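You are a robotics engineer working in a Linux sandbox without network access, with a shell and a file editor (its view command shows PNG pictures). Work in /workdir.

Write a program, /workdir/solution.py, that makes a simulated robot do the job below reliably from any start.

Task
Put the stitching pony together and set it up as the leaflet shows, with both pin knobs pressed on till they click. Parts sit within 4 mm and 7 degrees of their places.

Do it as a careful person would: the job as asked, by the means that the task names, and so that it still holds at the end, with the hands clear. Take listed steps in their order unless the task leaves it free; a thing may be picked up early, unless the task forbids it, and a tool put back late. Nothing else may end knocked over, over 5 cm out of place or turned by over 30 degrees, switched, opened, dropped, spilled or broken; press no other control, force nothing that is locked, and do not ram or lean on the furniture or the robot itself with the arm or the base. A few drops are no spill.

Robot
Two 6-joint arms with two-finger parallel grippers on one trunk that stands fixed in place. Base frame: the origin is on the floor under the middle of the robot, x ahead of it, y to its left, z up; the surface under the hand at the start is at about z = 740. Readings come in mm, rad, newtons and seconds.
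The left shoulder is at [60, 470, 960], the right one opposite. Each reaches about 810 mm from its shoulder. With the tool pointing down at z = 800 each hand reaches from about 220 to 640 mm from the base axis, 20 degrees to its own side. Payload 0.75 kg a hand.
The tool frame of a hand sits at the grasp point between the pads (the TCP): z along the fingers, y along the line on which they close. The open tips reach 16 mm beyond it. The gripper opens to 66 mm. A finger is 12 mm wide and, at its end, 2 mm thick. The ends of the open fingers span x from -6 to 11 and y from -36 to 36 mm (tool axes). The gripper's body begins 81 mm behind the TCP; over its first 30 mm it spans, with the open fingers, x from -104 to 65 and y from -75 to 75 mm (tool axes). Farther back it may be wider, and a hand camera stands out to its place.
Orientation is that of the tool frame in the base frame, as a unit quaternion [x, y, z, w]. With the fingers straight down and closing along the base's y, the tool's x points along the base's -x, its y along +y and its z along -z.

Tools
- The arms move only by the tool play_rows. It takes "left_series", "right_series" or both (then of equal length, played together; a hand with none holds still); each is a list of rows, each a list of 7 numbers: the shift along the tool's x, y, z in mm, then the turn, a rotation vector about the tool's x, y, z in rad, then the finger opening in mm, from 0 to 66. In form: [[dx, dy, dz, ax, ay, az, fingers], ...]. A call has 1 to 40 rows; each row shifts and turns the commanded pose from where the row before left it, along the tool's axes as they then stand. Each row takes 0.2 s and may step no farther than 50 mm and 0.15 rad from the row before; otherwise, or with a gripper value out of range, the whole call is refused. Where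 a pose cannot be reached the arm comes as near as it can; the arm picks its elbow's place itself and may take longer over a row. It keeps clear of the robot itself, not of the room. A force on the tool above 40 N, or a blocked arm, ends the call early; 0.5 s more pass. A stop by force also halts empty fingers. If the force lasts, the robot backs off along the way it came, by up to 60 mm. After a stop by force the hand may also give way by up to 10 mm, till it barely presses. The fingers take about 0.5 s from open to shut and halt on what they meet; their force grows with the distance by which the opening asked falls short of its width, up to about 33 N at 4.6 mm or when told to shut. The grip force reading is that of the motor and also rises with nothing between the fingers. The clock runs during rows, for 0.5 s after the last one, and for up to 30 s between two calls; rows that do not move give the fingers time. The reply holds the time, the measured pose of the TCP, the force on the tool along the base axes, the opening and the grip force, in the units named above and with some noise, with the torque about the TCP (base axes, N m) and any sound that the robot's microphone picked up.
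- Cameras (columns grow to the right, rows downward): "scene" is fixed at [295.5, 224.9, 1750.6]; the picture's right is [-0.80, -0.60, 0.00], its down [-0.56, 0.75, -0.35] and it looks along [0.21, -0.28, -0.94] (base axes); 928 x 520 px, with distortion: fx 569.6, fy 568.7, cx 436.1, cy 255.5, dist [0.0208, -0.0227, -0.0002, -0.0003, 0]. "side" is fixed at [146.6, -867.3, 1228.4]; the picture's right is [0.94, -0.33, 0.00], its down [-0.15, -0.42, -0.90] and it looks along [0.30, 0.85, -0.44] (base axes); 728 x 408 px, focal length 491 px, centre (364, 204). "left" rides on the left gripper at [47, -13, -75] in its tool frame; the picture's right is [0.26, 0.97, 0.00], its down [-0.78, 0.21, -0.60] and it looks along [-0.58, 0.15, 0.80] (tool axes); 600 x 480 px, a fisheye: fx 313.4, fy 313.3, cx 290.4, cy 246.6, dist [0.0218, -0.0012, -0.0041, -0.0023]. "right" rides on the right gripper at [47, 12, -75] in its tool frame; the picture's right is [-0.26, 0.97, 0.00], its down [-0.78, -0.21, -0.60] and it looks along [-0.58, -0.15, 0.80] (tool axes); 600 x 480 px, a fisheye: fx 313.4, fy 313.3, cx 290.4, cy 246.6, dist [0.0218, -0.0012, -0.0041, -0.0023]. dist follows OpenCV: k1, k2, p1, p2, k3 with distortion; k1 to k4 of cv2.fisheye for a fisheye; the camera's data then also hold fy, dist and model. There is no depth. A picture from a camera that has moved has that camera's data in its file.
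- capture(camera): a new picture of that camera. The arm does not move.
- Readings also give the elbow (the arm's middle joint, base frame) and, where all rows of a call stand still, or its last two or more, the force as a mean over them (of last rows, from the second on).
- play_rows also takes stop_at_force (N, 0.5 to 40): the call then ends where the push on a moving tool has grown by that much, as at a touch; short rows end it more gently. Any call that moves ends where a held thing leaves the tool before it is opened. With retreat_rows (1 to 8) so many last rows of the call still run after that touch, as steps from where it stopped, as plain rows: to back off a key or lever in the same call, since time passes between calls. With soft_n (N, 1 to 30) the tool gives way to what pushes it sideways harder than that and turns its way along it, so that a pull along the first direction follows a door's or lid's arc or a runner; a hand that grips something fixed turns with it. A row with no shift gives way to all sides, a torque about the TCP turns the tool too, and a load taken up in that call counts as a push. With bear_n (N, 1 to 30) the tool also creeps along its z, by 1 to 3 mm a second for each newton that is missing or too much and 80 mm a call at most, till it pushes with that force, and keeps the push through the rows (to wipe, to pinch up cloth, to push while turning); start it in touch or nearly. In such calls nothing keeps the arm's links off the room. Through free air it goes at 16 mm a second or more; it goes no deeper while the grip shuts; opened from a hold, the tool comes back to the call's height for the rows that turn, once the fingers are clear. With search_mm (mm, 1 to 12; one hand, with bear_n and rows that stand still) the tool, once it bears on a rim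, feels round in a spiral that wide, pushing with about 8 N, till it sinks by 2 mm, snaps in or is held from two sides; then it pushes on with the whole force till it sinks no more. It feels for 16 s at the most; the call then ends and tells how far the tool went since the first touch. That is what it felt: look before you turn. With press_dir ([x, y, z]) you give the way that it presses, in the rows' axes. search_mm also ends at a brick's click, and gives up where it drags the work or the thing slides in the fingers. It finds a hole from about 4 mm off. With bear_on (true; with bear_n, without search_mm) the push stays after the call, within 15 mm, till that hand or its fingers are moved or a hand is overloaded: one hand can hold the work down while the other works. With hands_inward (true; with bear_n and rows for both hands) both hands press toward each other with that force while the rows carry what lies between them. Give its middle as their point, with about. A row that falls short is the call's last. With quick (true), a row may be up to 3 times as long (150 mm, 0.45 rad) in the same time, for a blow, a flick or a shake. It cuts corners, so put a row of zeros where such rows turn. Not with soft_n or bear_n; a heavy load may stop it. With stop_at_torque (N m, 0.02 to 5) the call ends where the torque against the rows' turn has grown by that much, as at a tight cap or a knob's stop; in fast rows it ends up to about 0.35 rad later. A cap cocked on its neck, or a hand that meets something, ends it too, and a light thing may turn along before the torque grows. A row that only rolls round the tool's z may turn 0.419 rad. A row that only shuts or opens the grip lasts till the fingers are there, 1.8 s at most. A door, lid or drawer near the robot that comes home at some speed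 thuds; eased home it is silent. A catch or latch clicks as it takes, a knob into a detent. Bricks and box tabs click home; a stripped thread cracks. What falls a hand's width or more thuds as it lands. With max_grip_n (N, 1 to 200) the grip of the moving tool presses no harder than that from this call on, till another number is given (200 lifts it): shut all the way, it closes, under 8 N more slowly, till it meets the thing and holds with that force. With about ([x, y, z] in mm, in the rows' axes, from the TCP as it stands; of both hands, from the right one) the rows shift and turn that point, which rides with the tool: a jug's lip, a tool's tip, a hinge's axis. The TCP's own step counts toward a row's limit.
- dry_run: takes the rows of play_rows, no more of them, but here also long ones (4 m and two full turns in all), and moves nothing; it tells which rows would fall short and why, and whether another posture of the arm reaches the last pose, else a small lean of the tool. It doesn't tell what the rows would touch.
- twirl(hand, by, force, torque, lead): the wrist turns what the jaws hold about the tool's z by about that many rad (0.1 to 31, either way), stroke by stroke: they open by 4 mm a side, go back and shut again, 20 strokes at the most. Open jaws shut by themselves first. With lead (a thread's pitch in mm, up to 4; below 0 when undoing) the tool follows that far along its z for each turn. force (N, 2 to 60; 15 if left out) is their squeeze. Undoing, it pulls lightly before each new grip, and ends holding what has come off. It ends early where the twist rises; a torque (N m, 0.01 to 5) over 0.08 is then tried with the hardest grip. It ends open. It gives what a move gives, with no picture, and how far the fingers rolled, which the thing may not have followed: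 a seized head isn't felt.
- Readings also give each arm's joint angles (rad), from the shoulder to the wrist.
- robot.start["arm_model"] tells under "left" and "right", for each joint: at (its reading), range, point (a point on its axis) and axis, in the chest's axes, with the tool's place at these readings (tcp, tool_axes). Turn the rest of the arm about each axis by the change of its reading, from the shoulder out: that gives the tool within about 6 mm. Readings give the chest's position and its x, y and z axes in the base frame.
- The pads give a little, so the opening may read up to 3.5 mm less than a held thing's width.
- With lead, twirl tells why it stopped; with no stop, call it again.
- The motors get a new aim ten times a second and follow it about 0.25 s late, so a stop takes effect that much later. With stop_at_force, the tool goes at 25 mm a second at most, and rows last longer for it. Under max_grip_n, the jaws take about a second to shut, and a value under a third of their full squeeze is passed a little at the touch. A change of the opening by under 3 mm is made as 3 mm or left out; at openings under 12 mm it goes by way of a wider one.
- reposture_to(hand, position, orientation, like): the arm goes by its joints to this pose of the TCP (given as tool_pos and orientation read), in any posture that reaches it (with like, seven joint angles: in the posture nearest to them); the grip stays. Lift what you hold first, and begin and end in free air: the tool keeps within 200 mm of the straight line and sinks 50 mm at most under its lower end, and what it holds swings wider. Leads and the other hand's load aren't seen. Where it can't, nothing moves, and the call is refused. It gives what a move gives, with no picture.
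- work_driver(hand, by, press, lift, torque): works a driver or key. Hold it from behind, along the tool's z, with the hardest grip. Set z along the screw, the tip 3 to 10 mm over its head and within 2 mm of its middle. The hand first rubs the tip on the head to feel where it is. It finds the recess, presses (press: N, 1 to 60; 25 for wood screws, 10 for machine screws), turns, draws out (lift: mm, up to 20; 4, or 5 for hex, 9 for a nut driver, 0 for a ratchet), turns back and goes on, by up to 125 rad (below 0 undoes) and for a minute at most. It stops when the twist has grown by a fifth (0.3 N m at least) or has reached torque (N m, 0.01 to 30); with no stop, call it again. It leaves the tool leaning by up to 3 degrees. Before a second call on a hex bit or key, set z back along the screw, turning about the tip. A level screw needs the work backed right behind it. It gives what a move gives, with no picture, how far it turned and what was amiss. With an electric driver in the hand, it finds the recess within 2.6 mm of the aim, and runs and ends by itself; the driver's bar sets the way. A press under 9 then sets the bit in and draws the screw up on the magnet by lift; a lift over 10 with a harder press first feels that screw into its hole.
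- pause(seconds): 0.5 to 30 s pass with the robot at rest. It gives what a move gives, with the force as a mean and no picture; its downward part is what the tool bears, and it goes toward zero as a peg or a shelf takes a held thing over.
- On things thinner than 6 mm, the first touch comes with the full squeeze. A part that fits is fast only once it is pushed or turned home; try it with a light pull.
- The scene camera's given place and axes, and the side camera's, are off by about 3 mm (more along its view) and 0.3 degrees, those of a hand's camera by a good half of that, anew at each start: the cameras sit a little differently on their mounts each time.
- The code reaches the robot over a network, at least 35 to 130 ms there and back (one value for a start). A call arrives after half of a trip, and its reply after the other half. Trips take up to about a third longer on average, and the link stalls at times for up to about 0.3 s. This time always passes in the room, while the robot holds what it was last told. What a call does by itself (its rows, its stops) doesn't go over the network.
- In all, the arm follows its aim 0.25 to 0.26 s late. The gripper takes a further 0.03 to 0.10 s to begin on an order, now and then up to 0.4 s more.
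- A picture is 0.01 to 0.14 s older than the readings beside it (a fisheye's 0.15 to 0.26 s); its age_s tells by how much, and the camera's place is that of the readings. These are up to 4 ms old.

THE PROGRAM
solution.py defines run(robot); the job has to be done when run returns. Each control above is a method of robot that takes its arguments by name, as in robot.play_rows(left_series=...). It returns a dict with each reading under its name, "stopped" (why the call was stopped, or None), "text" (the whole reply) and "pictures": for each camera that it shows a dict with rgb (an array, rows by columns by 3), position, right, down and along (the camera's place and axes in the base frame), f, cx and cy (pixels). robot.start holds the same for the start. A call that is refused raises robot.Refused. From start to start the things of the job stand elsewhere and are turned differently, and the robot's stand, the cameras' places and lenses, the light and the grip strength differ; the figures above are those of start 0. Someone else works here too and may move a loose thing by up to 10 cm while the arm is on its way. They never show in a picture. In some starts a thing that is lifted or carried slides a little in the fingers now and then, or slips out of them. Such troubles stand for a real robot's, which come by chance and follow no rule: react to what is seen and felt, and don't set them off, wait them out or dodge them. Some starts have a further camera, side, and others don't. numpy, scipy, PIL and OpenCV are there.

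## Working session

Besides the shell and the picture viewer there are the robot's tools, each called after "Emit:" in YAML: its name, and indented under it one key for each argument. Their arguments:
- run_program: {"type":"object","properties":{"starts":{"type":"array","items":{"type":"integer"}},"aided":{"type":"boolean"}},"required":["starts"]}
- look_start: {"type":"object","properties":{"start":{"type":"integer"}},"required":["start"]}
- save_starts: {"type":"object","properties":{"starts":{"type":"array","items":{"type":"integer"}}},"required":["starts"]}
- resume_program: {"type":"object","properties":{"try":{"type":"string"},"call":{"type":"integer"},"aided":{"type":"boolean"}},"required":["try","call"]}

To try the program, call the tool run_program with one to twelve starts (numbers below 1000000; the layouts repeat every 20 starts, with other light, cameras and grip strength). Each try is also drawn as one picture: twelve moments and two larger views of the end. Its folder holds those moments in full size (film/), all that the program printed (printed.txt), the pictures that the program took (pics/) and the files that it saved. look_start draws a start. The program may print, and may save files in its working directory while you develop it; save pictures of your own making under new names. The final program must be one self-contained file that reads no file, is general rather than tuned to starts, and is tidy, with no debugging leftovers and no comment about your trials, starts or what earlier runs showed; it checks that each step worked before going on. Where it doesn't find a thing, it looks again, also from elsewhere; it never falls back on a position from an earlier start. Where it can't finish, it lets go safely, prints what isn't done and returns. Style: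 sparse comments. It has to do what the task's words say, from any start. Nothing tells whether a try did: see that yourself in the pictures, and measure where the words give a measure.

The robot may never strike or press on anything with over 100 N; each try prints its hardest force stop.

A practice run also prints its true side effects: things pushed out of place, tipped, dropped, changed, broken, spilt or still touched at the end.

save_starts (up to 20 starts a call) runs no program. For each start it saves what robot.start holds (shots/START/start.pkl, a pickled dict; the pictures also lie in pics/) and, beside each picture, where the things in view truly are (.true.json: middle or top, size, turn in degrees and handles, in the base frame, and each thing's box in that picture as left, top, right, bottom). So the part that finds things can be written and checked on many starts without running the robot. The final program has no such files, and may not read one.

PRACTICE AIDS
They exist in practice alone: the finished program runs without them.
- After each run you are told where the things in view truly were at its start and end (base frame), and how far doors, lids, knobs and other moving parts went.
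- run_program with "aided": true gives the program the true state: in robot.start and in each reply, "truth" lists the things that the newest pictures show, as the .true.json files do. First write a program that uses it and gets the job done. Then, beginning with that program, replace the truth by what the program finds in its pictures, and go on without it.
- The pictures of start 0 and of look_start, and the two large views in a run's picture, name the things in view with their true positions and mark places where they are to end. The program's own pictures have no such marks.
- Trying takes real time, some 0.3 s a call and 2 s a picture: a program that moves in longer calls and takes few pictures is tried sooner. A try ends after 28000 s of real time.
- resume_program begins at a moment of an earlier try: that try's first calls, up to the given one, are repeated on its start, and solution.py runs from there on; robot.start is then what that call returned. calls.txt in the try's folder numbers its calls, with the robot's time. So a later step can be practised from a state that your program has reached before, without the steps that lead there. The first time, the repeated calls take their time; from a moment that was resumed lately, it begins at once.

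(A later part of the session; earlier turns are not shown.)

```bash
cd /workdir; cat src/c_robot.py src/d_view.py src/e_fit.py
```

```text
# ---------------------------------------------------------------- the robot's build

UPPER_ARM = np.array([59.55, 0, 300])
FOREARM, HAND_LENGTH = 300., 199.7
JOINT_LOW = np.array([-2.6, -1.7, .42, -2.95, .22, -2.95])
JOINT_HIGH = np.array([2.6, 1.225, 2.9, 2.95, 2.05, 2.95])
OPEN = 66.
TIP, PAD = np.array([3.8, 0, 16.1]), np.array([3., 0, 9])
HAND_BALLS = np.array([(0, 0, -48, 76), (-4, 0, -104, 88), (-100, 0, -113, 37)], float)
COMPLIANCE = np.array([2.9, 2.9, 2.4, 9, 9, 9]) * 1e-6


def spin(axis, a):
    R = np.zeros(np.shape(a) + (3, 3))
    i, j = (axis + 1) % 3, (axis + 2) % 3
    R[..., axis, axis], R[..., i, i], R[..., j, j] = 1, np.cos(a), np.cos(a)
    R[..., j, i], R[..., i, j] = np.sin(a), -np.sin(a)
    return R


def poses(p, R):
    T = np.zeros(np.shape(R)[:-2] + (4, 4))
    T[..., :3, :3], T[..., :3, 3], T[..., 3, 3] = R, p, 1
    return T


def links(q):
    """Poses of upper arm, forearm and tool as seen from the shoulder, for any number of postures."""
    a = np.moveaxis(np.asarray(q, float), -1, 0)
    upper = spin(2, a[0]) @ spin(1, a[1])
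    fore = upper @ spin(1, a[2])
    tool = fore @ spin(2, a[3]) @ spin(1, a[4]) @ spin(2, a[5])
    elbow = upper @ UPPER_ARM
    return poses(0, upper), poses(elbow, fore), poses(elbow + fore[..., 2] * FOREARM + tool[..., 2] * HAND_LENGTH, tool)


def posture(T):
    """Joint angles for tool poses seen from the shoulder; out of reach, the elbow comes out straight."""
    x, y, z = np.moveaxis(T[..., :3, 3] - T[..., :3, 2] * HAND_LENGTH, -1, 0)
    upper, lean, r = norm(UPPER_ARM), np.arctan2(UPPER_ARM[0], UPPER_ARM[2]), np.hypot(x, y)
    bend = np.arccos(np.clip((r * r + z * z - upper ** 2 - FOREARM ** 2) / (2 * upper * FOREARM), -1, 1))
    yaw = np.arctan2(y, x)
    lift = np.arctan2(r, z) - np.arctan2(FOREARM * np.sin(bend), upper + FOREARM * np.cos(bend)) - lean
    M = spin(1, -(lift + bend + lean)) @ spin(2, -yaw) @ T[..., :3, :3]
    return np.stack([yaw, lift, bend + lean, np.arctan2(M[..., 1, 2], M[..., 0, 2]),
                     np.arccos(np.clip(M[..., 2, 2], -1, 1)), np.arctan2(M[..., 2, 1], -M[..., 2, 0])], -1)


def slack(q):
    return np.minimum(q - JOINT_LOW, JOINT_HIGH - q).min(-1)


def overreach(origin, T):
    """How far the wrist would have to go beyond its reach for the tool to stand at T."""
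    wrist = T[..., :3, 3] - T[..., :3, 2] * HAND_LENGTH - origin
    elbow = spin(1, JOINT_HIGH[1]) @ UPPER_ARM
    return np.hypot(np.maximum(norm(wrist[..., :2]) - elbow[0], 0), wrist[..., 2] - elbow[2]) - FOREARM


def tool_jacobian(q):
    """Small motion of the tool, in its own axes, for each joint."""
    upper, fore, tool = links(q)
    wrist = apply(tool, -EZ * HAND_LENGTH)
    axes = np.array([EZ, upper[:3, 1], upper[:3, 1], fore[:3, 2], fore[:3, :3] @ rz(q[3])[:, 1], tool[:3, 2]])
    arms = tool[:3, 3] - np.array([np.zeros(3), np.zeros(3), fore[:3, 3], wrist, wrist, wrist])
    return np.hstack([np.cross(axes, arms) @ tool[:3, :3], axes @ tool[:3, :3]]).T


def trunk_gap(origin, q):
    """How far the hand is from where the robot holds it off its own trunk."""
    tool = links(q)[2]
    P = HAND_BALLS[:, :3] @ tool[..., :3, :3].swapaxes(-1, -2) + tool[..., None, :3, 3] + origin
    ledge = norm(np.maximum(P[..., ::2] - (159, 824), 0)) - HAND_BALLS[:, 3]
    post = np.hypot(norm(P[..., 1, :2] - origin[:2]), np.maximum(P[..., 1, 2] - 834, 0)) - 194
    return np.minimum(ledge.min(-1), post)


def camera_mount(hand):
    side = 1 if hand == 'left' else -1
    along = unit([-.577, side * .1527, .8024])
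    down = unit(np.cross(along, [side * .256, .9667, 0]))
    return pose((47.15, -side * 12.45, -75.4), np.c_[np.cross(down, along), down, along])


def finger(side, extra=0.):
    """One finger, grown by extra, with its pad's plane at y = 0."""
    def across(a, b):
        return side * (a - extra), side * (b + extra)
    blade = stack([(16.1 + extra, (-1.3 - extra, 9 + extra), across(.05, .55)),
                   (-46, (-23 - extra, 20.9 + extra), across(5.9, 29.6))], BLACK)
    return Shape(blade, box((-24 - extra, 27.7 + extra), across(6, 27), (-83, -44 + extra), BLACK))


FINGERS = {side: finger(side) for side in (1, -1)}
FINGER_SHADOWS = {side: finger(side, 2.) for side in (1, -1)}
PALM = Shape(box((-32, 22), 150, (-106, -81), BLACK), box((-36, 32), 76, (-225, -106), BLACK),
             box((-110, -32), 48, (-146, -98), BLACK), box((22, 65), 50, (-106, -76), BLACK), step=3)
UPPER_LINK = Shape(box((-38, 38), 80, (-60, 330), BLACK), box((0, 100), 90, (255, 340), BLACK), step=6)
FORE_LINK = Shape(box(70, 84, (-40, 325), BLACK), step=6)
PLATFORM = Shape(box((-100, 182), 1320, (740, 800), BLACK),
                 *[box(about(60, w), about(y, w), (790, top), BLACK) for y in (-470, 470) for w, top in ((170, 885), (100, 1000))],
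                 step=12)
PARK = {'left': np.array([.3, -.6, 1.9, 0, 1.5, 0]), 'right': np.array([-.3, -.6, 1.9, 0, 1.5, 0])}
# ---------------------------------------------------------------- pictures

GAMMA = 2.
BINS = np.array([56, 56, 20])
FEATURE_LO = np.array([-.55, -1.5, -2.3])
FEATURE_HI = np.array([1.35, .95, .75])


def colour_features(rgb, grey):
    c = np.log(np.asarray(rgb, np.float32) / grey.astype(np.float32) + np.float32(.08)) - np.float32(np.log(1.08))
    return np.stack([c[..., 0] - c[..., 1], c[..., 2] - c[..., 1], c[..., 1]], -1)


def colour_table():
    """The chance of each material for every bin of the colour features."""
    axes = [FEATURE_LO[i] + (np.arange(BINS[i]) + .5) * (FEATURE_HI[i] - FEATURE_LO[i]) / BINS[i] for i in range(3)]
    cells = grid(*axes)
    density = np.zeros((BENCH + 1, len(cells)))
    for mat, blobs in COLOURS.items():
        for mean, spread, slope in blobs:
            d = (cells - mean) @ np.array([[1, -slope[2], 0], [0, 1, 0], [-slope[0], -slope[1], 1]])
            density[mat] += (1 + ((d / spread) ** 2).sum(1) / 10) ** -6.5 / np.prod(spread) / len(blobs)
    return np.float32(density / (.5 * density + .5 * density.sum(0) + .5 * density[BENCH] * (density != density[BENCH]) + .15))


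COLOUR_TABLE = colour_table()


class View:
    """One picture with its lens and, for each pixel, the chance of each material."""

    def __init__(self, name, picture, grey=None):
        self.name, self.lens, self.nominal = name, Lens(picture), camera_pose(picture)
        self.rgb = np.ascontiguousarray(picture['rgb'])
        self.image = cv2.GaussianBlur(self.rgb.astype(np.float32), (0, 0), .6)
        self.grey = self._bench_grey(grey)
        bins = (colour_features(self.image, self.grey) - FEATURE_LO) * (BINS / (FEATURE_HI - FEATURE_LO))
        bins = np.clip(bins.astype(np.int32), 0, BINS - 1)
        self.bins = ((bins[..., 0] * BINS[1] + bins[..., 1]) * BINS[2] + bins[..., 2]).astype(np.uint16)

    def _bench_grey(self, usual):
        """The colour of the bench; from picture to picture, little but its brightness changes."""
        spots = grid(np.arange(270, 700, 9.), np.arange(-450, 240, 9.), TABLE)
        uv = self.lens.project(apply(inv(self.nominal), spots))
        uv = uv[self.lens.sees(uv)].astype(int)
        uv = uv[np.unique(uv // 6, axis=0, return_index=True)[1]]
        for c in (self.image[uv[:, 1], uv[:, 0]], self.image[::8, ::8].reshape(-1, 3)):
            c = c[(c.max(1) < 1.45 * c.min(1)) & (c.min(1) > 35)]
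            if usual is not None:
                change = np.log(c / usual)
                c = c[(norm(change - change[:, 1:2]) < .08) & (np.abs(change[:, 1]) < .4)]
            if len(c) > 60:
                c = c[c[:, 1] > .62 * np.percentile(c[:, 1], 85)]
                tint = c / c[:, 1:2]
                return np.median(c[norm(tint - np.median(tint, 0)) <= np.median(norm(tint - np.median(tint, 0)))], 0)
            if usual is not None:
                return usual
        return np.full(3, 140.)

    def gleam(self):
        """The chance of steel, which shows as a grey streak: paler than the bench when it lies, duller when it stands."""
        pale, wide = (self.image / np.float32(self.grey)).min(2), np.ones((15, 15), np.uint8)
        bright = np.clip(np.minimum(cv2.morphologyEx(pale, cv2.MORPH_TOPHAT, wide), pale - .95) / .12 - .5, 0, 1)
        dull = cv2.blur(cv2.morphologyEx(pale, cv2.MORPH_BLACKHAT, wide) * self.chance(BENCH) * (pale > .4), (3, 3))
        k = 5 if self.lens.fisheye else 3
        return np.maximum(cv2.dilate(bright, wide[:k, :k]), np.clip(dull / .14 - .4, 0, .85))

    def chance(self, mat, uv=None):
        if uv is None:
            return self.gleam() if mat == STEEL else COLOUR_TABLE[mat][self.bins]
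        u = np.clip(np.rint(uv[..., 0]).astype(int), 0, self.lens.size[0] - 1)
        v = np.clip(np.rint(uv[..., 1]).astype(int), 0, self.lens.size[1] - 1)
        return COLOUR_TABLE[mat, self.bins[v, u]]

    def profiles(self, uv, normal, mat, reach, step):
        """Along each normal: the offsets (px), colours, strength of the edges, and how much of mat ends there."""
        s = np.arange(-np.ceil(reach), np.ceil(reach) + .1, step)
        line = (uv[:, None] + s[:, None] * normal[:, None]).astype(np.float32)
        side = (normal[:, None, ::-1] * [1, -1]).astype(np.float32)
        profile = sum(cv2.remap(self.image, line + k * side, None, cv2.INTER_LINEAR, borderMode=cv2.BORDER_REPLICATE)
                      for k in np.float32([-1, 0, 1])) / 3
        n = int(1 / step)
        rise = np.zeros(profile.shape[:2], np.float32)
        rise[:, n:-n] = norm(profile[:, 2 * n:] - profile[:, :-2 * n])
        strength = rise / (.25 * self.grey.mean() + .75 * cv2.blur(profile.mean(2), (4 * n + 1, 1)))
        strength[:, 1:-1] *= (rise[:, 1:-1] >= rise[:, :-2]) & (rise[:, 1:-1] > rise[:, 2:])
        filled = cv2.blur(self.chance(np.maximum(mat, 0)[:, None], line), (3 * n | 1, 1))
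        drop, k = np.zeros_like(filled), 3 * n // 2 + n
        drop[:, k:-k] = filled[:, :-2 * k] - filled[:, 2 * k:]
        return s, profile, np.minimum(strength, 1.), np.where(mat[:, None] < 0, np.float32(.6), np.clip(drop, 0, 1))

    def find_edges(self, uv, normal, mat, spread):
        """Offset (px) along each normal to the likeliest edge, and its strength; mat is what lies behind it or -1."""
        s, profile, strength, drop = self.profiles(uv, normal, mat, min(2.5 * spread.max() + 4, 14), .5)
        score = np.sqrt(strength) * (.25 + .75 * drop) * np.exp(-.5 * (s / spread[:, None]) ** 2)
        best, rows = np.clip(score.argmax(1), 1, len(s) - 2), np.arange(len(uv))
        near = np.clip(best[:, None] + np.arange(-4, 5), 0, len(s) - 1)
        light = np.diff(profile[rows[:, None], near] ** GAMMA, axis=1)
        change = np.maximum((light * light[:, 3:5].sum(1)[:, None]).sum(2), 0) ** 2 + 1e-9
        offset = s[best] + .5 * (change @ np.arange(-3.5, 4)) / change.sum(1)
        found = (np.abs(offset) < 2.5 * spread + 1) & (drop[rows, best] > .15)
        return offset, strength[rows, best] * found


class Outline:
    """The edge points of one body that a camera can see."""

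    def __init__(self, view, camera, bodies, k, spacing=3., blockers=()):
        shape, T = bodies[k]
        to_camera = inv(camera) @ T
        eye = inv(to_camera)[:3, 3]
        sight = shape.points - eye
        rng = norm(sight)
        sight /= rng[:, None]
        f1, f2 = (shape.n1 * sight).sum(1), (shape.n2 * sight).sum(1)
        across = np.cross(shape.tangent, sight)
        keep = np.where(shape.smooth, (f1 * f2 < 0) & ~shape.hollow,
                        (shape.outward * sight).sum(1) < (shape.sharpness + .1) * norm(across))
        keep &= shape.rank * spacing < shape.gap * norm(across) * view.lens.f[0] / rng
        i = np.flatnonzero(keep)
        P = apply(to_camera, shape.points[i])
        i = i[view.lens.sees(view.lens.project(P), 5) & (P[:, 2] > 10)]
        self.body, self.total = k, len(i)
        self.index, self.mat, self.crease, self.weight = i, np.zeros(0, int), np.zeros(0), np.zeros(0)
        self.points = self.tangent = np.zeros((0, 3))
        if not len(i):
            return
        across = unit(across[i] * np.where((across[i] * shape.outward[i]).sum(1) < 0, -1, 1)[:, None])
        pixel = (rng[i] / view.lens.f[0])[:, None]
        spots = np.vstack([shape.points[i] + a * pixel * across for a in (0, -1.2, 2)])
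        depth, who, mat = (a.reshape(3, -1) for a in cast(bodies, camera[:3, 3], unit(spots - eye) @ T[:3, :3].T))
        seen = (depth[0] > rng[i] - .8) & ~((who[1:] != k) & (depth[1:] < rng[i] - 3)).any(0) & (who[1] == k)
        self.total = int((seen | (who[1] != k) & (who[1] >= 0)).sum())
        if len(blockers):
            seen &= (cast(blockers, camera[:3, 3], sight[i] @ T[:3, :3].T)[0] > rng[i])
        pale = (mat[1] == CREAM) & (shape is not LEAFLET.shape)
        behind = np.where((mat[1] != mat[2]) & (mat[1] != STEEL) & ~pale, mat[1], -1)
        self.weight = np.where(pale & (mat[2] < 0) | (mat[1] == mat[2]), .4, 1)[seen]
        sharp = (who[2] != k) | (np.abs(np.minimum(depth[2], 1e4) - depth[1]) > 8 * pixel[:, 0]) | (mat[1] != mat[2])
        self.index, self.mat = i[seen], behind[seen]
        self.crease = np.where(sharp, 90, shape.crease[i])[seen]
        self.points = shape.points[self.index]
        self.tangent = np.cross(sight[i], across)[seen]

    def project(self, lens, to_camera):
        """Pixels, outward normals, and how each pixel moves along its normal with the point in the camera frame."""
        P = apply(to_camera, self.points)
        uv = lens.project(P)
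        J = np.stack([(lens.project(P + .05 * e) - uv) / .05 for e in np.eye(3)], -1)
        along = unit((J @ (self.tangent @ to_camera[:3, :3].T)[:, :, None])[..., 0])
        normal = along[:, ::-1] * [1, -1]
        return uv, normal, (normal[:, None] @ J)[:, 0]
# ---------------------------------------------------------------- fitting shapes to pictures

RNG = np.random.default_rng(1)


def spread_of(T, shift, turn, centre=np.zeros(3), axes=np.eye(3)):
    """Covariance, in T's own axes, of shifts and of turns about a point of it, both given along outer axes."""
    A = adjoint(pose(centre, T[:3, :3].T @ axes))
    return A @ np.diag(np.r_[np.broadcast_to(shift, 3), np.broadcast_to(turn, 3) * DEG] ** 2 + 1e-12) @ A.T


def silhouette(view, camera, shape, T, mask, value):
    for piece in shape.pieces:
        if piece.mat is not None:
            ends = piece.verts[np.array(piece.edges)[:, :2]]
            P = (ends[:, 0] + np.linspace(0, 1, 7)[:, None, None] * (ends[:, 1] - ends[:, 0])).reshape(-1, 3)
            P = apply(inv(camera) @ T, P)
            P = P[P[:, 2] > .25 * norm(P)]
            if len(P) > 2:
                cv2.fillConvexPoly(mask, cv2.convexHull(np.int32(np.rint(view.lens.project(P)))), value)


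class Evidence:
    """How well each pixel of a shot speaks for a kind, leaving out what other bodies account for."""

    # Weights against and for, over: bare table, backdrop, print, a body of another colour, one of the same colour.
    SAY = np.float32([[1, .3, .5, .25, .3], [1, .05, .3, 1, 0]])

    def __init__(self, shot, kind, others, blur=.8):
        self.shot, self.kind = shot, kind
        width, height = shot.lens.size
        taken = np.zeros((height, width), np.uint8)
        alike = [STEEL, CREAM, BLACK] if STEEL in kind.mats else kind.mats
        bodies = [(shape, T, 2 if shape is LEAFLET.shape and STEEL not in alike else 4 if np.isin(shape.mats, alike).any() else 3)
                  for shape, T in others + shot.blockers]
        for shape, T, value in sorted(bodies, key=lambda b: b[2]):
            silhouette(shot, shot.pose, shape, T, taken, value)
        taken = np.maximum(cv2.dilate(taken, np.ones((3, 3), np.uint8)), shot.backdrop())
        self.maps = np.zeros((len(kind.mats), height, width), np.float32)
        for i, mat in enumerate(kind.mats):
            E = 2 * shot.chance(mat) - 1
            E *= self.SAY[(E > 0) * 1, taken]
            self.maps[i] = cv2.GaussianBlur(E * shot.lens.field, (0, 0), blur)

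    def at(self, P, layer=0):
        uv = np.rint(self.shot.lens.project(P)).astype(np.int32)
        width, height = self.shot.lens.size
        return self.maps[layer, np.clip(uv[..., 1], 0, height - 1), np.clip(uv[..., 0], 0, width - 1)]

    def votes(self, spots):
        P = apply(inv(self.shot.pose), spots).astype(np.float32)
        return self.at(P, np.arange(len(self.maps))[:, None]).max(0)

    def _sample(self, Ts, count):
        """Evidence at points of the surface, and of a grown copy of it, each with the area that it shows."""
        shape = self.kind.shape
        X = (inv(self.shot.pose) @ Ts).astype(np.float32)
        turn, shift = X[:, :3, :3].transpose(0, 2, 1), X[:, None, :3, 3]
        face, normal = shape.face[:count], shape.face_normal[:count]
        layer = np.searchsorted(self.kind.mats, shape.face_mat[:count])
        grown = 1 + max(9, shape.radius / 4) / (shape.hi - shape.lo)
        P = np.float32(face) @ turn + shift
        area = np.maximum(-(P * (np.float32(normal) @ turn)).sum(-1) / norm(P), 0) * np.float32(shape.area / count)
        rim = np.float32(shape.middle + (face - shape.middle) * grown) @ turn + shift
        return self.at(P, layer), area, self.at(rim, layer), area * np.float32(grown.prod() * norm(normal / grown))

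    def score(self, Ts, count=150):
        """For many poses: the area (mm^2) that agrees in colour, less that of a rim around it."""
        inner, area, outer, grown = self._sample(Ts, count)
        return 1.6 * (inner * area).sum(1) - 1.35 * (outer * grown).sum(1) * area.sum(1) / grown.sum(1)

    def fill(self, T):
        inner, area, outer, grown = self._sample(T[None], 400)
        return np.array([(inner * area).sum(), (np.abs(inner) * area).sum(),
                         (outer * grown).sum() - (inner * area).sum(), grown.sum() - area.sum()])

    def worth(self, T):
        pixel = norm(apply(T, self.kind.shape.middle) - self.shot.pose[:3, 3]) / self.shot.lens.f[0]
        return self.fill(T)[0] / pixel ** .7


def scatter(Ts, cov, scale):
    values, vectors = np.linalg.eigh(cov)
    d = (RNG.normal(size=(len(Ts), 6)) * np.sqrt(np.maximum(values, 0))) @ vectors.T * scale
    return Ts @ poses(d[:, :3], Rotation.from_rotvec(d[:, 3:]).as_matrix())


def shake(Ts, middle, shift, turn, scale):
    """Random shifts and turns about the middle, along the room's axes."""
    R = Rotation.from_rotvec(RNG.normal(size=(len(Ts), 3)) * turn * scale).as_matrix() @ Ts[:, :3, :3]
    centre = Ts[:, :3, :3] @ middle + Ts[:, :3, 3] + RNG.normal(size=(len(Ts), 3)) * shift * scale
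    return poses(centre - R @ middle, R)


def climb(score, Ts, vary, rounds=10, brood=16):
    """Improves each pose by random trials of shrinking size; returns them best first."""
    Ts, best = Ts.copy(), score(Ts)
    for k in range(rounds):
        trials = vary(np.repeat(Ts, brood, 0), .12 ** (k / rounds) * RNG.uniform(.2, 1, (len(Ts) * brood, 1)))
        marks = score(trials).reshape(len(Ts), brood)
        better = marks.max(1) > best
        Ts[better] = trials.reshape(len(Ts), brood, 4, 4)[np.arange(len(Ts)), marks.argmax(1)][better]
        best = np.maximum(best, marks.max(1))
    order = np.argsort(-best)
    return Ts[order], best[order]


class Fit:
    """A shape drawn onto the edges in some shots, from a first guess, under a prior about T."""

    def __init__(self, shape, T, cov, shots, others, guess=None, reach=None):
        self.T = T if guess is None else guess
        stiffness = np.linalg.inv(cov)
        search = cov if reach is None else reach
        for _ in range(3):
            bodies = others + [(shape, self.T)]
            self.outlines = [(s, Outline(s, s.pose, bodies, len(others), 3.5, s.blockers)) for s in shots]
            moved = self._agree(stiffness, between(T, self.T), search)
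            if moved < 2:
                break
            search = search * .3
        for spread in (1.5, 1.1, .95):
            H, g = self._measure(spread)
            step = np.linalg.solve(H + stiffness, g - stiffness @ between(T, self.T))
            self.T, self.H, self.g = nudge(self.T, step), H, g - H @ step
        self.share = self.hits / max(self.points, 1)
        self.whole = self.points / max(sum(o.total for _, o in self.outlines), 1)

    def _lines(self):
        for shot, outline in self.outlines:
            if len(outline.index) >= 4:
                X = inv(shot.pose) @ self.T
                uv, normal, G = outline.project(shot.lens, X)
                G = G @ X[:3, :3]
                yield shot, outline, uv, normal, np.c_[G, np.cross(outline.points, G)]

    def _agree(self, stiffness, strayed, search):
        """From many starts at once, slides the outline to where most of it lies on edges; gives the move (px)."""
        lines = list(self._lines())
        if not lines:
            return 0.
        J = np.vstack([line[-1] for line in lines])
        haze = min(np.percentile(((J @ search) * J).sum(1), 80) ** .5, 14)
        if haze < .8:
            return 0.
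        marks, starts = [], int(20 + 10 * haze)
        for shot, outline, uv, normal, _ in lines:
            s, _, strength, drop = shot.profiles(uv, normal, outline.mat, 3 * haze + 5, 1.)
            marks.append(np.minimum(strength / .25, 1) * (strength > .08) * (.1 + drop) * (outline.crease >= 40)[:, None])
        marks, rows = np.vstack(marks).astype(np.float32), np.arange(len(J))
        squares, trust = (J[:, :, None] * J[:, None]).reshape(-1, 36), min(1, 60 / len(J))
        d = RNG.multivariate_normal(np.zeros(6), search, starts, check_valid='ignore') * np.linspace(0, 1.6, starts)[:, None]
        for width in np.repeat(np.geomspace(max(haze / 2.5, 1), .9, 4), 2):
            bell = np.exp(-.5 * ((s[:, None] - s) / width) ** 2).astype(np.float32)
            mass, moment = marks @ bell, (marks * s.astype(np.float32)) @ bell
            at = np.clip(np.rint(d @ J.T - s[0]).astype(int), 0, len(s) - 1)
            weight = np.minimum(mass[rows, at], 1)
            target = moment[rows, at] / (mass[rows, at] + 1e-9)
            gain = 3 * trust / width ** 2
            d = np.linalg.solve(gain * (weight @ squares).reshape(-1, 6, 6) + stiffness,
                                (gain * (weight * target) @ J - stiffness @ strayed)[:, :, None])[..., 0]
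        best = d[np.argmax(trust * weight.sum(1) - .4 * (((d + strayed) @ stiffness) * (d + strayed)).sum(1))]
        self.T = nudge(self.T, best)
        return np.percentile(np.abs(J @ best), 90)

    def _measure(self, spread):
        H, g = np.zeros((6, 6)), np.zeros(6)
        self.points = self.hits = self.inner_hits = 0
        for shot, outline, uv, normal, J in self._lines():
            play = np.maximum(.5 * norm(J[:, :3]), 1)
            offset, strength = shot.find_edges(uv, normal, outline.mat, spread * play)
            rim, good = outline.crease >= 90, (strength > .08) & (outline.crease >= 40)
            weight = good * np.minimum(strength / .3, 1) ** 2 / (1 + (offset / (.8 * spread * play)) ** 2) ** 2 / .4 / play ** 2
            near = good * np.minimum(strength / .2, outline.weight) * np.exp(-.5 * (offset / play) ** 2)
            self.points, self.hits = self.points + outline.weight[rim].sum(), self.hits + near[rim].sum()
            self.inner_hits += near[~rim].sum()
            # Blur and shadow move all rims in or out alike, and no model is exact: both cap what one shot can tell.
            J = np.c_[J, rim]
            h, b = J.T @ (J * weight[:, None]), J.T @ (weight * offset)
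            h[6, 6] += 1 / .35 ** 2
            h, b = h[:6, :6] - np.outer(h[:6, 6], h[6, :6]) / h[6, 6], b[:6] - h[:6, 6] * b[6] / h[6, 6]
            X, centre = inv(shot.pose) @ self.T, outline.points.mean(0)
            P = apply(X, outline.points)
            pixel, size = norm(P).mean() / shot.lens.f[0], norm(outline.points - centre).mean() + 1
            across = np.hypot(.12, .25 * pixel)
            floor = spread_of(X, [across, across, 2.5 * across], np.hypot(.05, across / size / DEG), centre,
                              turn_onto(EZ, P.mean(0)))
            damp = np.linalg.inv(np.eye(6) + h @ floor)
            H, g = H + damp @ h, g + damp @ b
        return (H + H.T) / 2, g
```

```bash
cd /workdir; cat src/f_world.py
```

```text
# ---------------------------------------------------------------- the estimate of the whole scene

class Frame:
    """A pose relative to a parent frame; its error is six entries of the world's covariance."""

    def __init__(self, world, T, parent=None, shift=0., turn=0.):
        self.world, self.T, self.parent = world, T, parent
        self.slot = slice(6 * len(world.frames), 6 * len(world.frames) + 6)
        world.frames.append(self)
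        world.cov = np.pad(world.cov, (0, 6))
        self.forget(spread_of(pose(), shift, turn))

    @property
    def pose(self):
        return self.T if self.parent is None else self.parent.pose @ self.T

    def own_jacobian(self):
        return np.eye(6)

    def step(self, d):
        self.T = nudge(self.T, d)

    def jacobian(self, relative_to=None):
        J = np.zeros((6, len(self.world.cov))) if self.parent is None else adjoint(inv(self.T)) @ self.parent.jacobian()
        J[:, self.slot] = self.own_jacobian()
        if relative_to is not None:
            J -= adjoint(inv(self.pose) @ relative_to.pose) @ relative_to.jacobian()
        return J

    def doubt(self, relative_to=None):
        J = self.jacobian(relative_to)
        return J @ self.world.cov @ J.T + 1e-10 * np.eye(6)

    def forget(self, cov):
        self.world.cov[self.slot], self.world.cov[:, self.slot] = 0, 0
        self.world.cov[self.slot, self.slot] = cov

    def loosen(self, cov):
        self.world.cov[self.slot, self.slot] += cov

    def attach(self, parent, S=np.eye(4)):
        """Changes its parent, and moves its own axes by S, without moving it."""
        A = np.eye(len(self.world.cov))
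        A[self.slot] = adjoint(inv(S)) @ self.jacobian(parent)
        self.T, self.parent = (self.pose if parent is None else inv(parent.pose) @ self.pose) @ S, parent
        self.world.cov = A @ self.world.cov @ A.T


class Joints(Frame):
    """The tool as the joints give it; its error lies in the joints' zeros."""

    def __init__(self, world, shoulder):
        self.q, self.zeros = np.zeros(6), np.zeros(6)
        super().__init__(world, pose(), shoulder)

    def own_jacobian(self):
        return tool_jacobian(self.q + self.zeros)

    def step(self, d):
        self.zeros = self.zeros + d
        self.T = links(self.q + self.zeros)[2]


class Limb:
    """Where one arm and its camera truly are."""

    def __init__(self, world, hand, shoulder):
        self.hand, self.width, self.origin = hand, OPEN, shoulder
        self.shoulder = Frame(world, pose(shoulder))
        self.joints = Joints(world, self.shoulder)
        self.tool = Frame(world, pose(), self.joints)
        self.camera = Frame(world, camera_mount(hand), self.tool, (1.2, 1.2, 2.4), .14)
        self.forget()

    def forget(self):
        self.shoulder.T = pose(self.origin)
        self.shoulder.forget(spread_of(pose(), (4, 4, 1.5), (.4, .4, .05)))
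        self.joints.forget(np.diag((np.array([1, .8, .8, 2.5, 2, 2.5]) * DEG) ** 2))

    def read(self, q, width):
        moved = np.abs(q - self.joints.q).max()
        self.joints.q, self.width = q, width
        self.joints.step(np.zeros(6))
        if moved > .12:
            self.tool.T = pose()
            self.tool.forget(spread_of(pose(), .3, .08))
            self.joints.loosen(np.eye(6) * (.004 * DEG) ** 2)
        else:
            self.tool.loosen(spread_of(pose(), .03 + 1.5 * moved, .01 + .4 * moved))

    def posture(self, T):
        """The joint readings at which the tool truly stands at T."""
        return posture(inv(self.shoulder.T) @ T) - self.joints.zeros

    def tool_at(self, q):
        return self.shoulder.T @ links(q + self.joints.zeros)[2]

    def gazes(self, target, eyes, rolls):
        """Tool poses, by eye and roll, that show the target in the clear upper middle of the hand's picture."""
        mount = self.camera.T
        gaze = turn_onto(mount[:3, :3] @ unit([0, -.3, 1]), EZ)
        way = unit(target - np.atleast_2d(eyes))
        facing = spin(2, np.arctan2(way[:, 1], way[:, 0])) @ spin(1, np.arccos(way[:, 2]))
        R = facing[:, None] @ spin(2, rolls) @ gaze
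        return poses(np.atleast_2d(eyes)[:, None] - R @ mount[:3, 3], R)

    def solids(self, own_camera=False, q=None):
        tool = self.tool.pose if q is None else self.tool_at(q)
        fingers = [(FINGER_SHADOWS[side], tool @ pose((0, side * self.width / 2, 0))) for side in (1, -1)]
        upper, fore, _ = links((self.joints.q if q is None else q) + self.joints.zeros)
        rest = [(PALM, tool), (FORE_LINK, self.shoulder.T @ fore), (UPPER_LINK, self.shoulder.T @ upper)]
        return fingers if own_camera else fingers + rest


class Thing(Frame):
    def __init__(self, world, kind):
        super().__init__(world, pose())
        self.kind, self.shape, self.found, self.seat = kind, kind.shape, False, None
        self.merit, self.upset, self.doubted, self.searches, self.shunned = 0., False, False, 0, []
        self.nudged = 0

    @property
    def middle(self):
        return apply(self.pose, self.shape.middle)

    def put(self, T, parent=None, shift=4., turn=5.):
        """Sets it down at T, relative to the parent; flat on the table, it can only slide and spin."""
        self.T, self.parent, self.found = T, parent, True
        rest = resting(self.kind, T) if parent is None else None
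        if rest is None:
            self.forget(spread_of(T, shift, turn, self.shape.middle))
        else:
            self.T = rest
            self.forget(spread_of(rest, (shift, shift, .3), (.2, .2, turn), self.shape.middle))

    def unseat(self):
        if self.seat:
            self.seat.thing, self.seat.settled, self.seat.clicked, self.seat = None, None, self.kind is not KNOB, None
        self.attach(None)

    def lose(self):
        if not (self.seat and self.seat.locked):
            self.unseat()
            self.found, self.upset, self.searches, self.shunned = False, True, 0, []

    def mishaps(self):
        """Ever wider doubts, for what may have befallen it since it was last seen."""
        T, middle = self.T, self.shape.middle
        if any(self.parent is limb.tool for limb in self.world.limbs.values()):
            return [spread_of(T, (d, .1, d), (.2 + d / 5, 3 * d, .2 + d / 5), apply(inv(T), PAD)) for d in (.4, 3, 8)]
        if self.seat:
            sizes = (.2,) if self.seat.locked else (.2, 4, 14)
            return [spread_of(T, d / 6 + d * np.abs(self.seat.out), d / 3, middle) for d in sizes]
        free = float(resting(self.kind, self.pose) is None)
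        return [spread_of(T, np.array([1, 1, free]) * d, np.array([free, free, 1]) * d * 60 / self.shape.radius, middle)
                for d in (0, 3, 10)]


def resting(kind, T, height=3., tilt=3.5):
    """The pose flat on the table that is next to T, if there is one."""
    middle = kind.shape.middle
    ups = np.array([S[:3, :3] @ U[2, :3] for U in kind.rests for S in kind.alike])
    up = ups[(ups @ T[2, :3]).argmax()]
    if kind.turned and abs(up[2]) < .99:
        up = np.r_[unit(T[2, :2]) * norm(up[:2]), up[2]]
    R = turn_onto(T[:3, :3] @ up, EZ) @ T[:3, :3]
    flat = pose(apply(T, middle) - R @ middle, R)
    lift = TABLE - apply(flat, kind.shape.hull)[:, 2].min() + (kind.shape.lo[2] if up[2] > .99 else 0)
    return shifted(flat, EZ * lift) if abs(lift) < height and up @ T[2, :3] > np.cos(tilt * DEG) else None


class Shot(View):
    """A picture together with the state of the robot when it was taken."""

    def __init__(self, world, name, picture):
        super().__init__(name, picture, world.greys.get(name))
        world.greys.setdefault(name, self.grey)
        if name not in world.cameras:
            world.cameras[name] = Frame(world, self.nominal, None, (3.5, 3.5, 6), .4)
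        self.camera, self.world = world.cameras[name], world
        self.readings = {hand: (limb.joints.q, limb.width) for hand, limb in world.limbs.items()}
        self.refresh()

    def refresh(self):
        self.pose = self.camera.pose
        self.blockers = [solid for hand, limb in self.world.limbs.items() for solid in limb.solids(hand == self.name)]

    def backdrop(self):
        """Which pixels look past the table."""
        width, height = self.lens.size
        rays = self.lens.rays(grid(np.arange(1.5, height, 4), np.arange(1.5, width, 4), 0)[:, 1::-1]) @ self.pose[:3, :3].T
        spots = self.pose[:3, 3] + rays * (self.pose[2, 3] - TABLE) / np.maximum(-rays[:, 2:], 1e-3)
        off = np.uint8(self.world.inset(spots) < 0).reshape(len(np.arange(1.5, height, 4)), -1)
        return cv2.resize(off, (width, height), interpolation=cv2.INTER_NEAREST) > 0

    def bare(self, spots):
        """The chance that the bare table shows at these points; nan where they are out of view."""
        P = apply(inv(self.pose), spots)
        uv = self.lens.project(P)
        return np.where(self.lens.sees(uv) & (P[..., 2] > 10), self.chance(BENCH, uv) + self.chance(CREAM, uv), np.nan)


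class World:
    def __init__(self, shoulders):
        self.frames, self.cov, self.greys, self.things = [], np.zeros((0, 0)), {}, []
        self.edge = np.array([200., 0.])
        self.limbs = {hand: Limb(self, hand, shoulders[hand]) for hand in HANDS}
        self.cameras = {hand: limb.camera for hand, limb in self.limbs.items()}

    def add(self, kind):
        self.things.append(Thing(self, kind))
        return self.things[-1]

    def inset(self, P):
        """How far points lie within the part of the table that is in use."""
        x, y = P[..., 0], P[..., 1]
        return np.minimum(np.minimum(x - self.edge[0] - self.edge[1] * y, 1000 - x), 780 - np.abs(y))

    def bodies(self, without=()):
        return [(t.shape, t.pose) for t in self.things if t.found and t not in without]

    def correct(self, frame, reference, X, H, g=np.zeros(6)):
        """Takes in that the frame was measured at X from the reference, with information H and gradient g there."""
        taken = np.zeros(len(self.cov))
        for _ in range(3):
            J = frame.jacobian(reference)
            gain = self.cov @ J.T @ np.linalg.inv(np.eye(6) + H @ J @ self.cov @ J.T)
            now = frame.pose if reference is None else inv(reference.pose) @ frame.pose
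            change = gain @ (g + H @ (between(now, X) + J @ taken)) - taken
            taken += change
            for f in self.frames:
                f.step(change[f.slot])
            if np.abs(change).max() < .2:
                break
        self.cov -= gain @ H @ J @ self.cov
        self.cov = (self.cov + self.cov.T) / 2

    def recall(self, readings):
        for hand, (q, width) in readings.items():
            self.limbs[hand].read(q, width)

    def haze(self, shot, thing, cov):
        """How far (px) the thing may be from where it is expected in the shot; None if it is out of view."""
        X = inv(shot.pose) @ thing.pose
        P = thing.shape.face[:60]
        P = P[shot.lens.sees(shot.lens.project(apply(X, P)))]
        if len(P) < 6:
            return None
        rays = P[::6] - inv(X)[:3, 3]
        levers, sight = np.array([np.c_[np.eye(3), -skew(p)] for p in P[::6]]), unit(rays)[:, :, None]
        levers -= sight * (sight.transpose(0, 2, 1) @ levers)
        return np.sqrt(np.einsum('nij,jk,nik->n', levers, cov, levers).max()) * shot.lens.f[0] / norm(rays).mean()

    def match_colours(self, shot, thing, cov, haze):
        T, shape = thing.pose, thing.shape
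        evidence, stiffness = Evidence(shot, thing.kind, self.bodies([thing]), 1 + haze / 25), np.linalg.inv(cov)

        def score(Ts):
            D = inv(T) @ Ts
            d = np.c_[D[:, :3, 3], Rotation.from_matrix(D[:, :3, :3]).as_rotvec()]
            return evidence.score(Ts, 500) - shape.area / 1500 * ((d @ stiffness) * d).sum(1)
        trials = scatter(np.tile(T, (300, 1, 1)), cov, 1.2)
        return climb(score, trials[np.argsort(-score(trials))[:3]], lambda Ts, s: scatter(Ts, cov, .8 * s), 12)[0][0]

    def measure(self, shot, thing, extra=0.):
        """Fits one thing in a shot, about where it may be; None if too little of it can be seen."""
        shot.refresh()
        T, cov = thing.pose, thing.doubt(shot.camera) + extra
        haze, guess, reach = self.haze(shot, thing, cov), None, 2 * cov
        if haze is None:
            return None
        if haze > 9 and STEEL not in thing.kind.mats:
            guess, size = self.match_colours(shot, thing, cov, haze), thing.shape.radius
            rough = spread_of(guess, 2.5 + size / 30, 1 + 200 / size, thing.shape.middle)
            reach = np.linalg.inv(np.linalg.inv(rough) + np.linalg.inv(2 * cov))
        fit = Fit(thing.shape, T, cov, [shot], self.bodies([thing]), guess, reach)
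        if fit.points < 8:
            return None
        d = between(T, fit.T)
        fit.surprise = np.sqrt(d @ np.linalg.solve(cov, d))
        return fit

    def track(self, shot, thing, doubts=(0.,), enough=.55):
        """Follows a thing in a shot, with the first of the doubts that explains it well; gives the fit or None."""
        best = None
        for k, extra in enumerate(doubts):
            fit = self.measure(shot, thing, extra)
            if fit is None:
                break
            fit.extra, fit.level = extra, k
            fit.good = fit.share > enough + .06 * k and fit.hits > 6 + k * thing.shape.radius / 3 and fit.surprise < 5.5
            if best is None or fit.good and fit.share > best.share + .1 * (best.surprise < 5.5):
                best = fit
            if best.good and best.share > .74:
                break
        if best and best.good:
            thing.loosen(best.extra)
            self.correct(thing, shot.camera, inv(shot.pose) @ best.T, best.H, best.g)
            shot.refresh()
        return best

    def try_reversed(self, shot, thing):
        """Turns a thing end for end if it fits a close picture better so."""
        flip, marks = thing.kind.about_middle(rx(np.pi)), []
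        for _ in range(2):
            fit = self.measure(shot, thing, thing.mishaps()[1])
            marks.append(fit.hits + fit.inner_hits - .4 * fit.points if fit else 0)
            thing.attach(thing.parent, flip)
        if marks[1] > marks[0] + 3:
            thing.attach(thing.parent, flip)
        note('  reversed?', thing.kind.name, marks)

    def presence(self, shot, thing):
        """How well a thing shows where it should, by its colour or, steel, by its edges; nan if it is mostly hidden."""
        if STEEL in thing.kind.mats:
            fit = self.measure(shot, thing) if shot.name in HANDS else None
            return fit.share if fit and fit.points > 40 else np.nan
        bodies, eye = [(thing.shape, thing.pose)] + self.bodies([thing]), shot.pose[:3, 3]
        P = apply(thing.pose, thing.shape.face[:120] - 1.5 * thing.shape.face_normal[:120])
        uv = shot.lens.project(apply(inv(shot.pose), P))
        _, who, mat = cast(bodies + shot.blockers, eye, unit(P - eye))
        own = (who == 0) & (mat != CREAM) & shot.lens.sees(uv)
        return shot.chance(mat[own], uv[own]).mean() if own.mean() > .33 else np.nan

    def fit_fingers(self, shot):
        """Finds how the camera sits on the hand from the open fingers in its picture."""
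        limb = self.limbs[shot.name]
        blades = Shape(*[Piece(FINGERS[s].pieces[0].verts + (0, s * limb.width / 2, 0), BLACK) for s in (1, -1)])
        blades.rank[blades.points[:, 2] < -28] = np.inf
        shot.refresh()
        shot.blockers = []
        fit = Fit(blades, limb.tool.pose, limb.tool.doubt(limb.camera), [shot], [])
        if fit.share > .4:
            self.correct(limb.tool, limb.camera, inv(shot.pose) @ fit.T, fit.H, fit.g)
        shot.refresh()
        return fit
```

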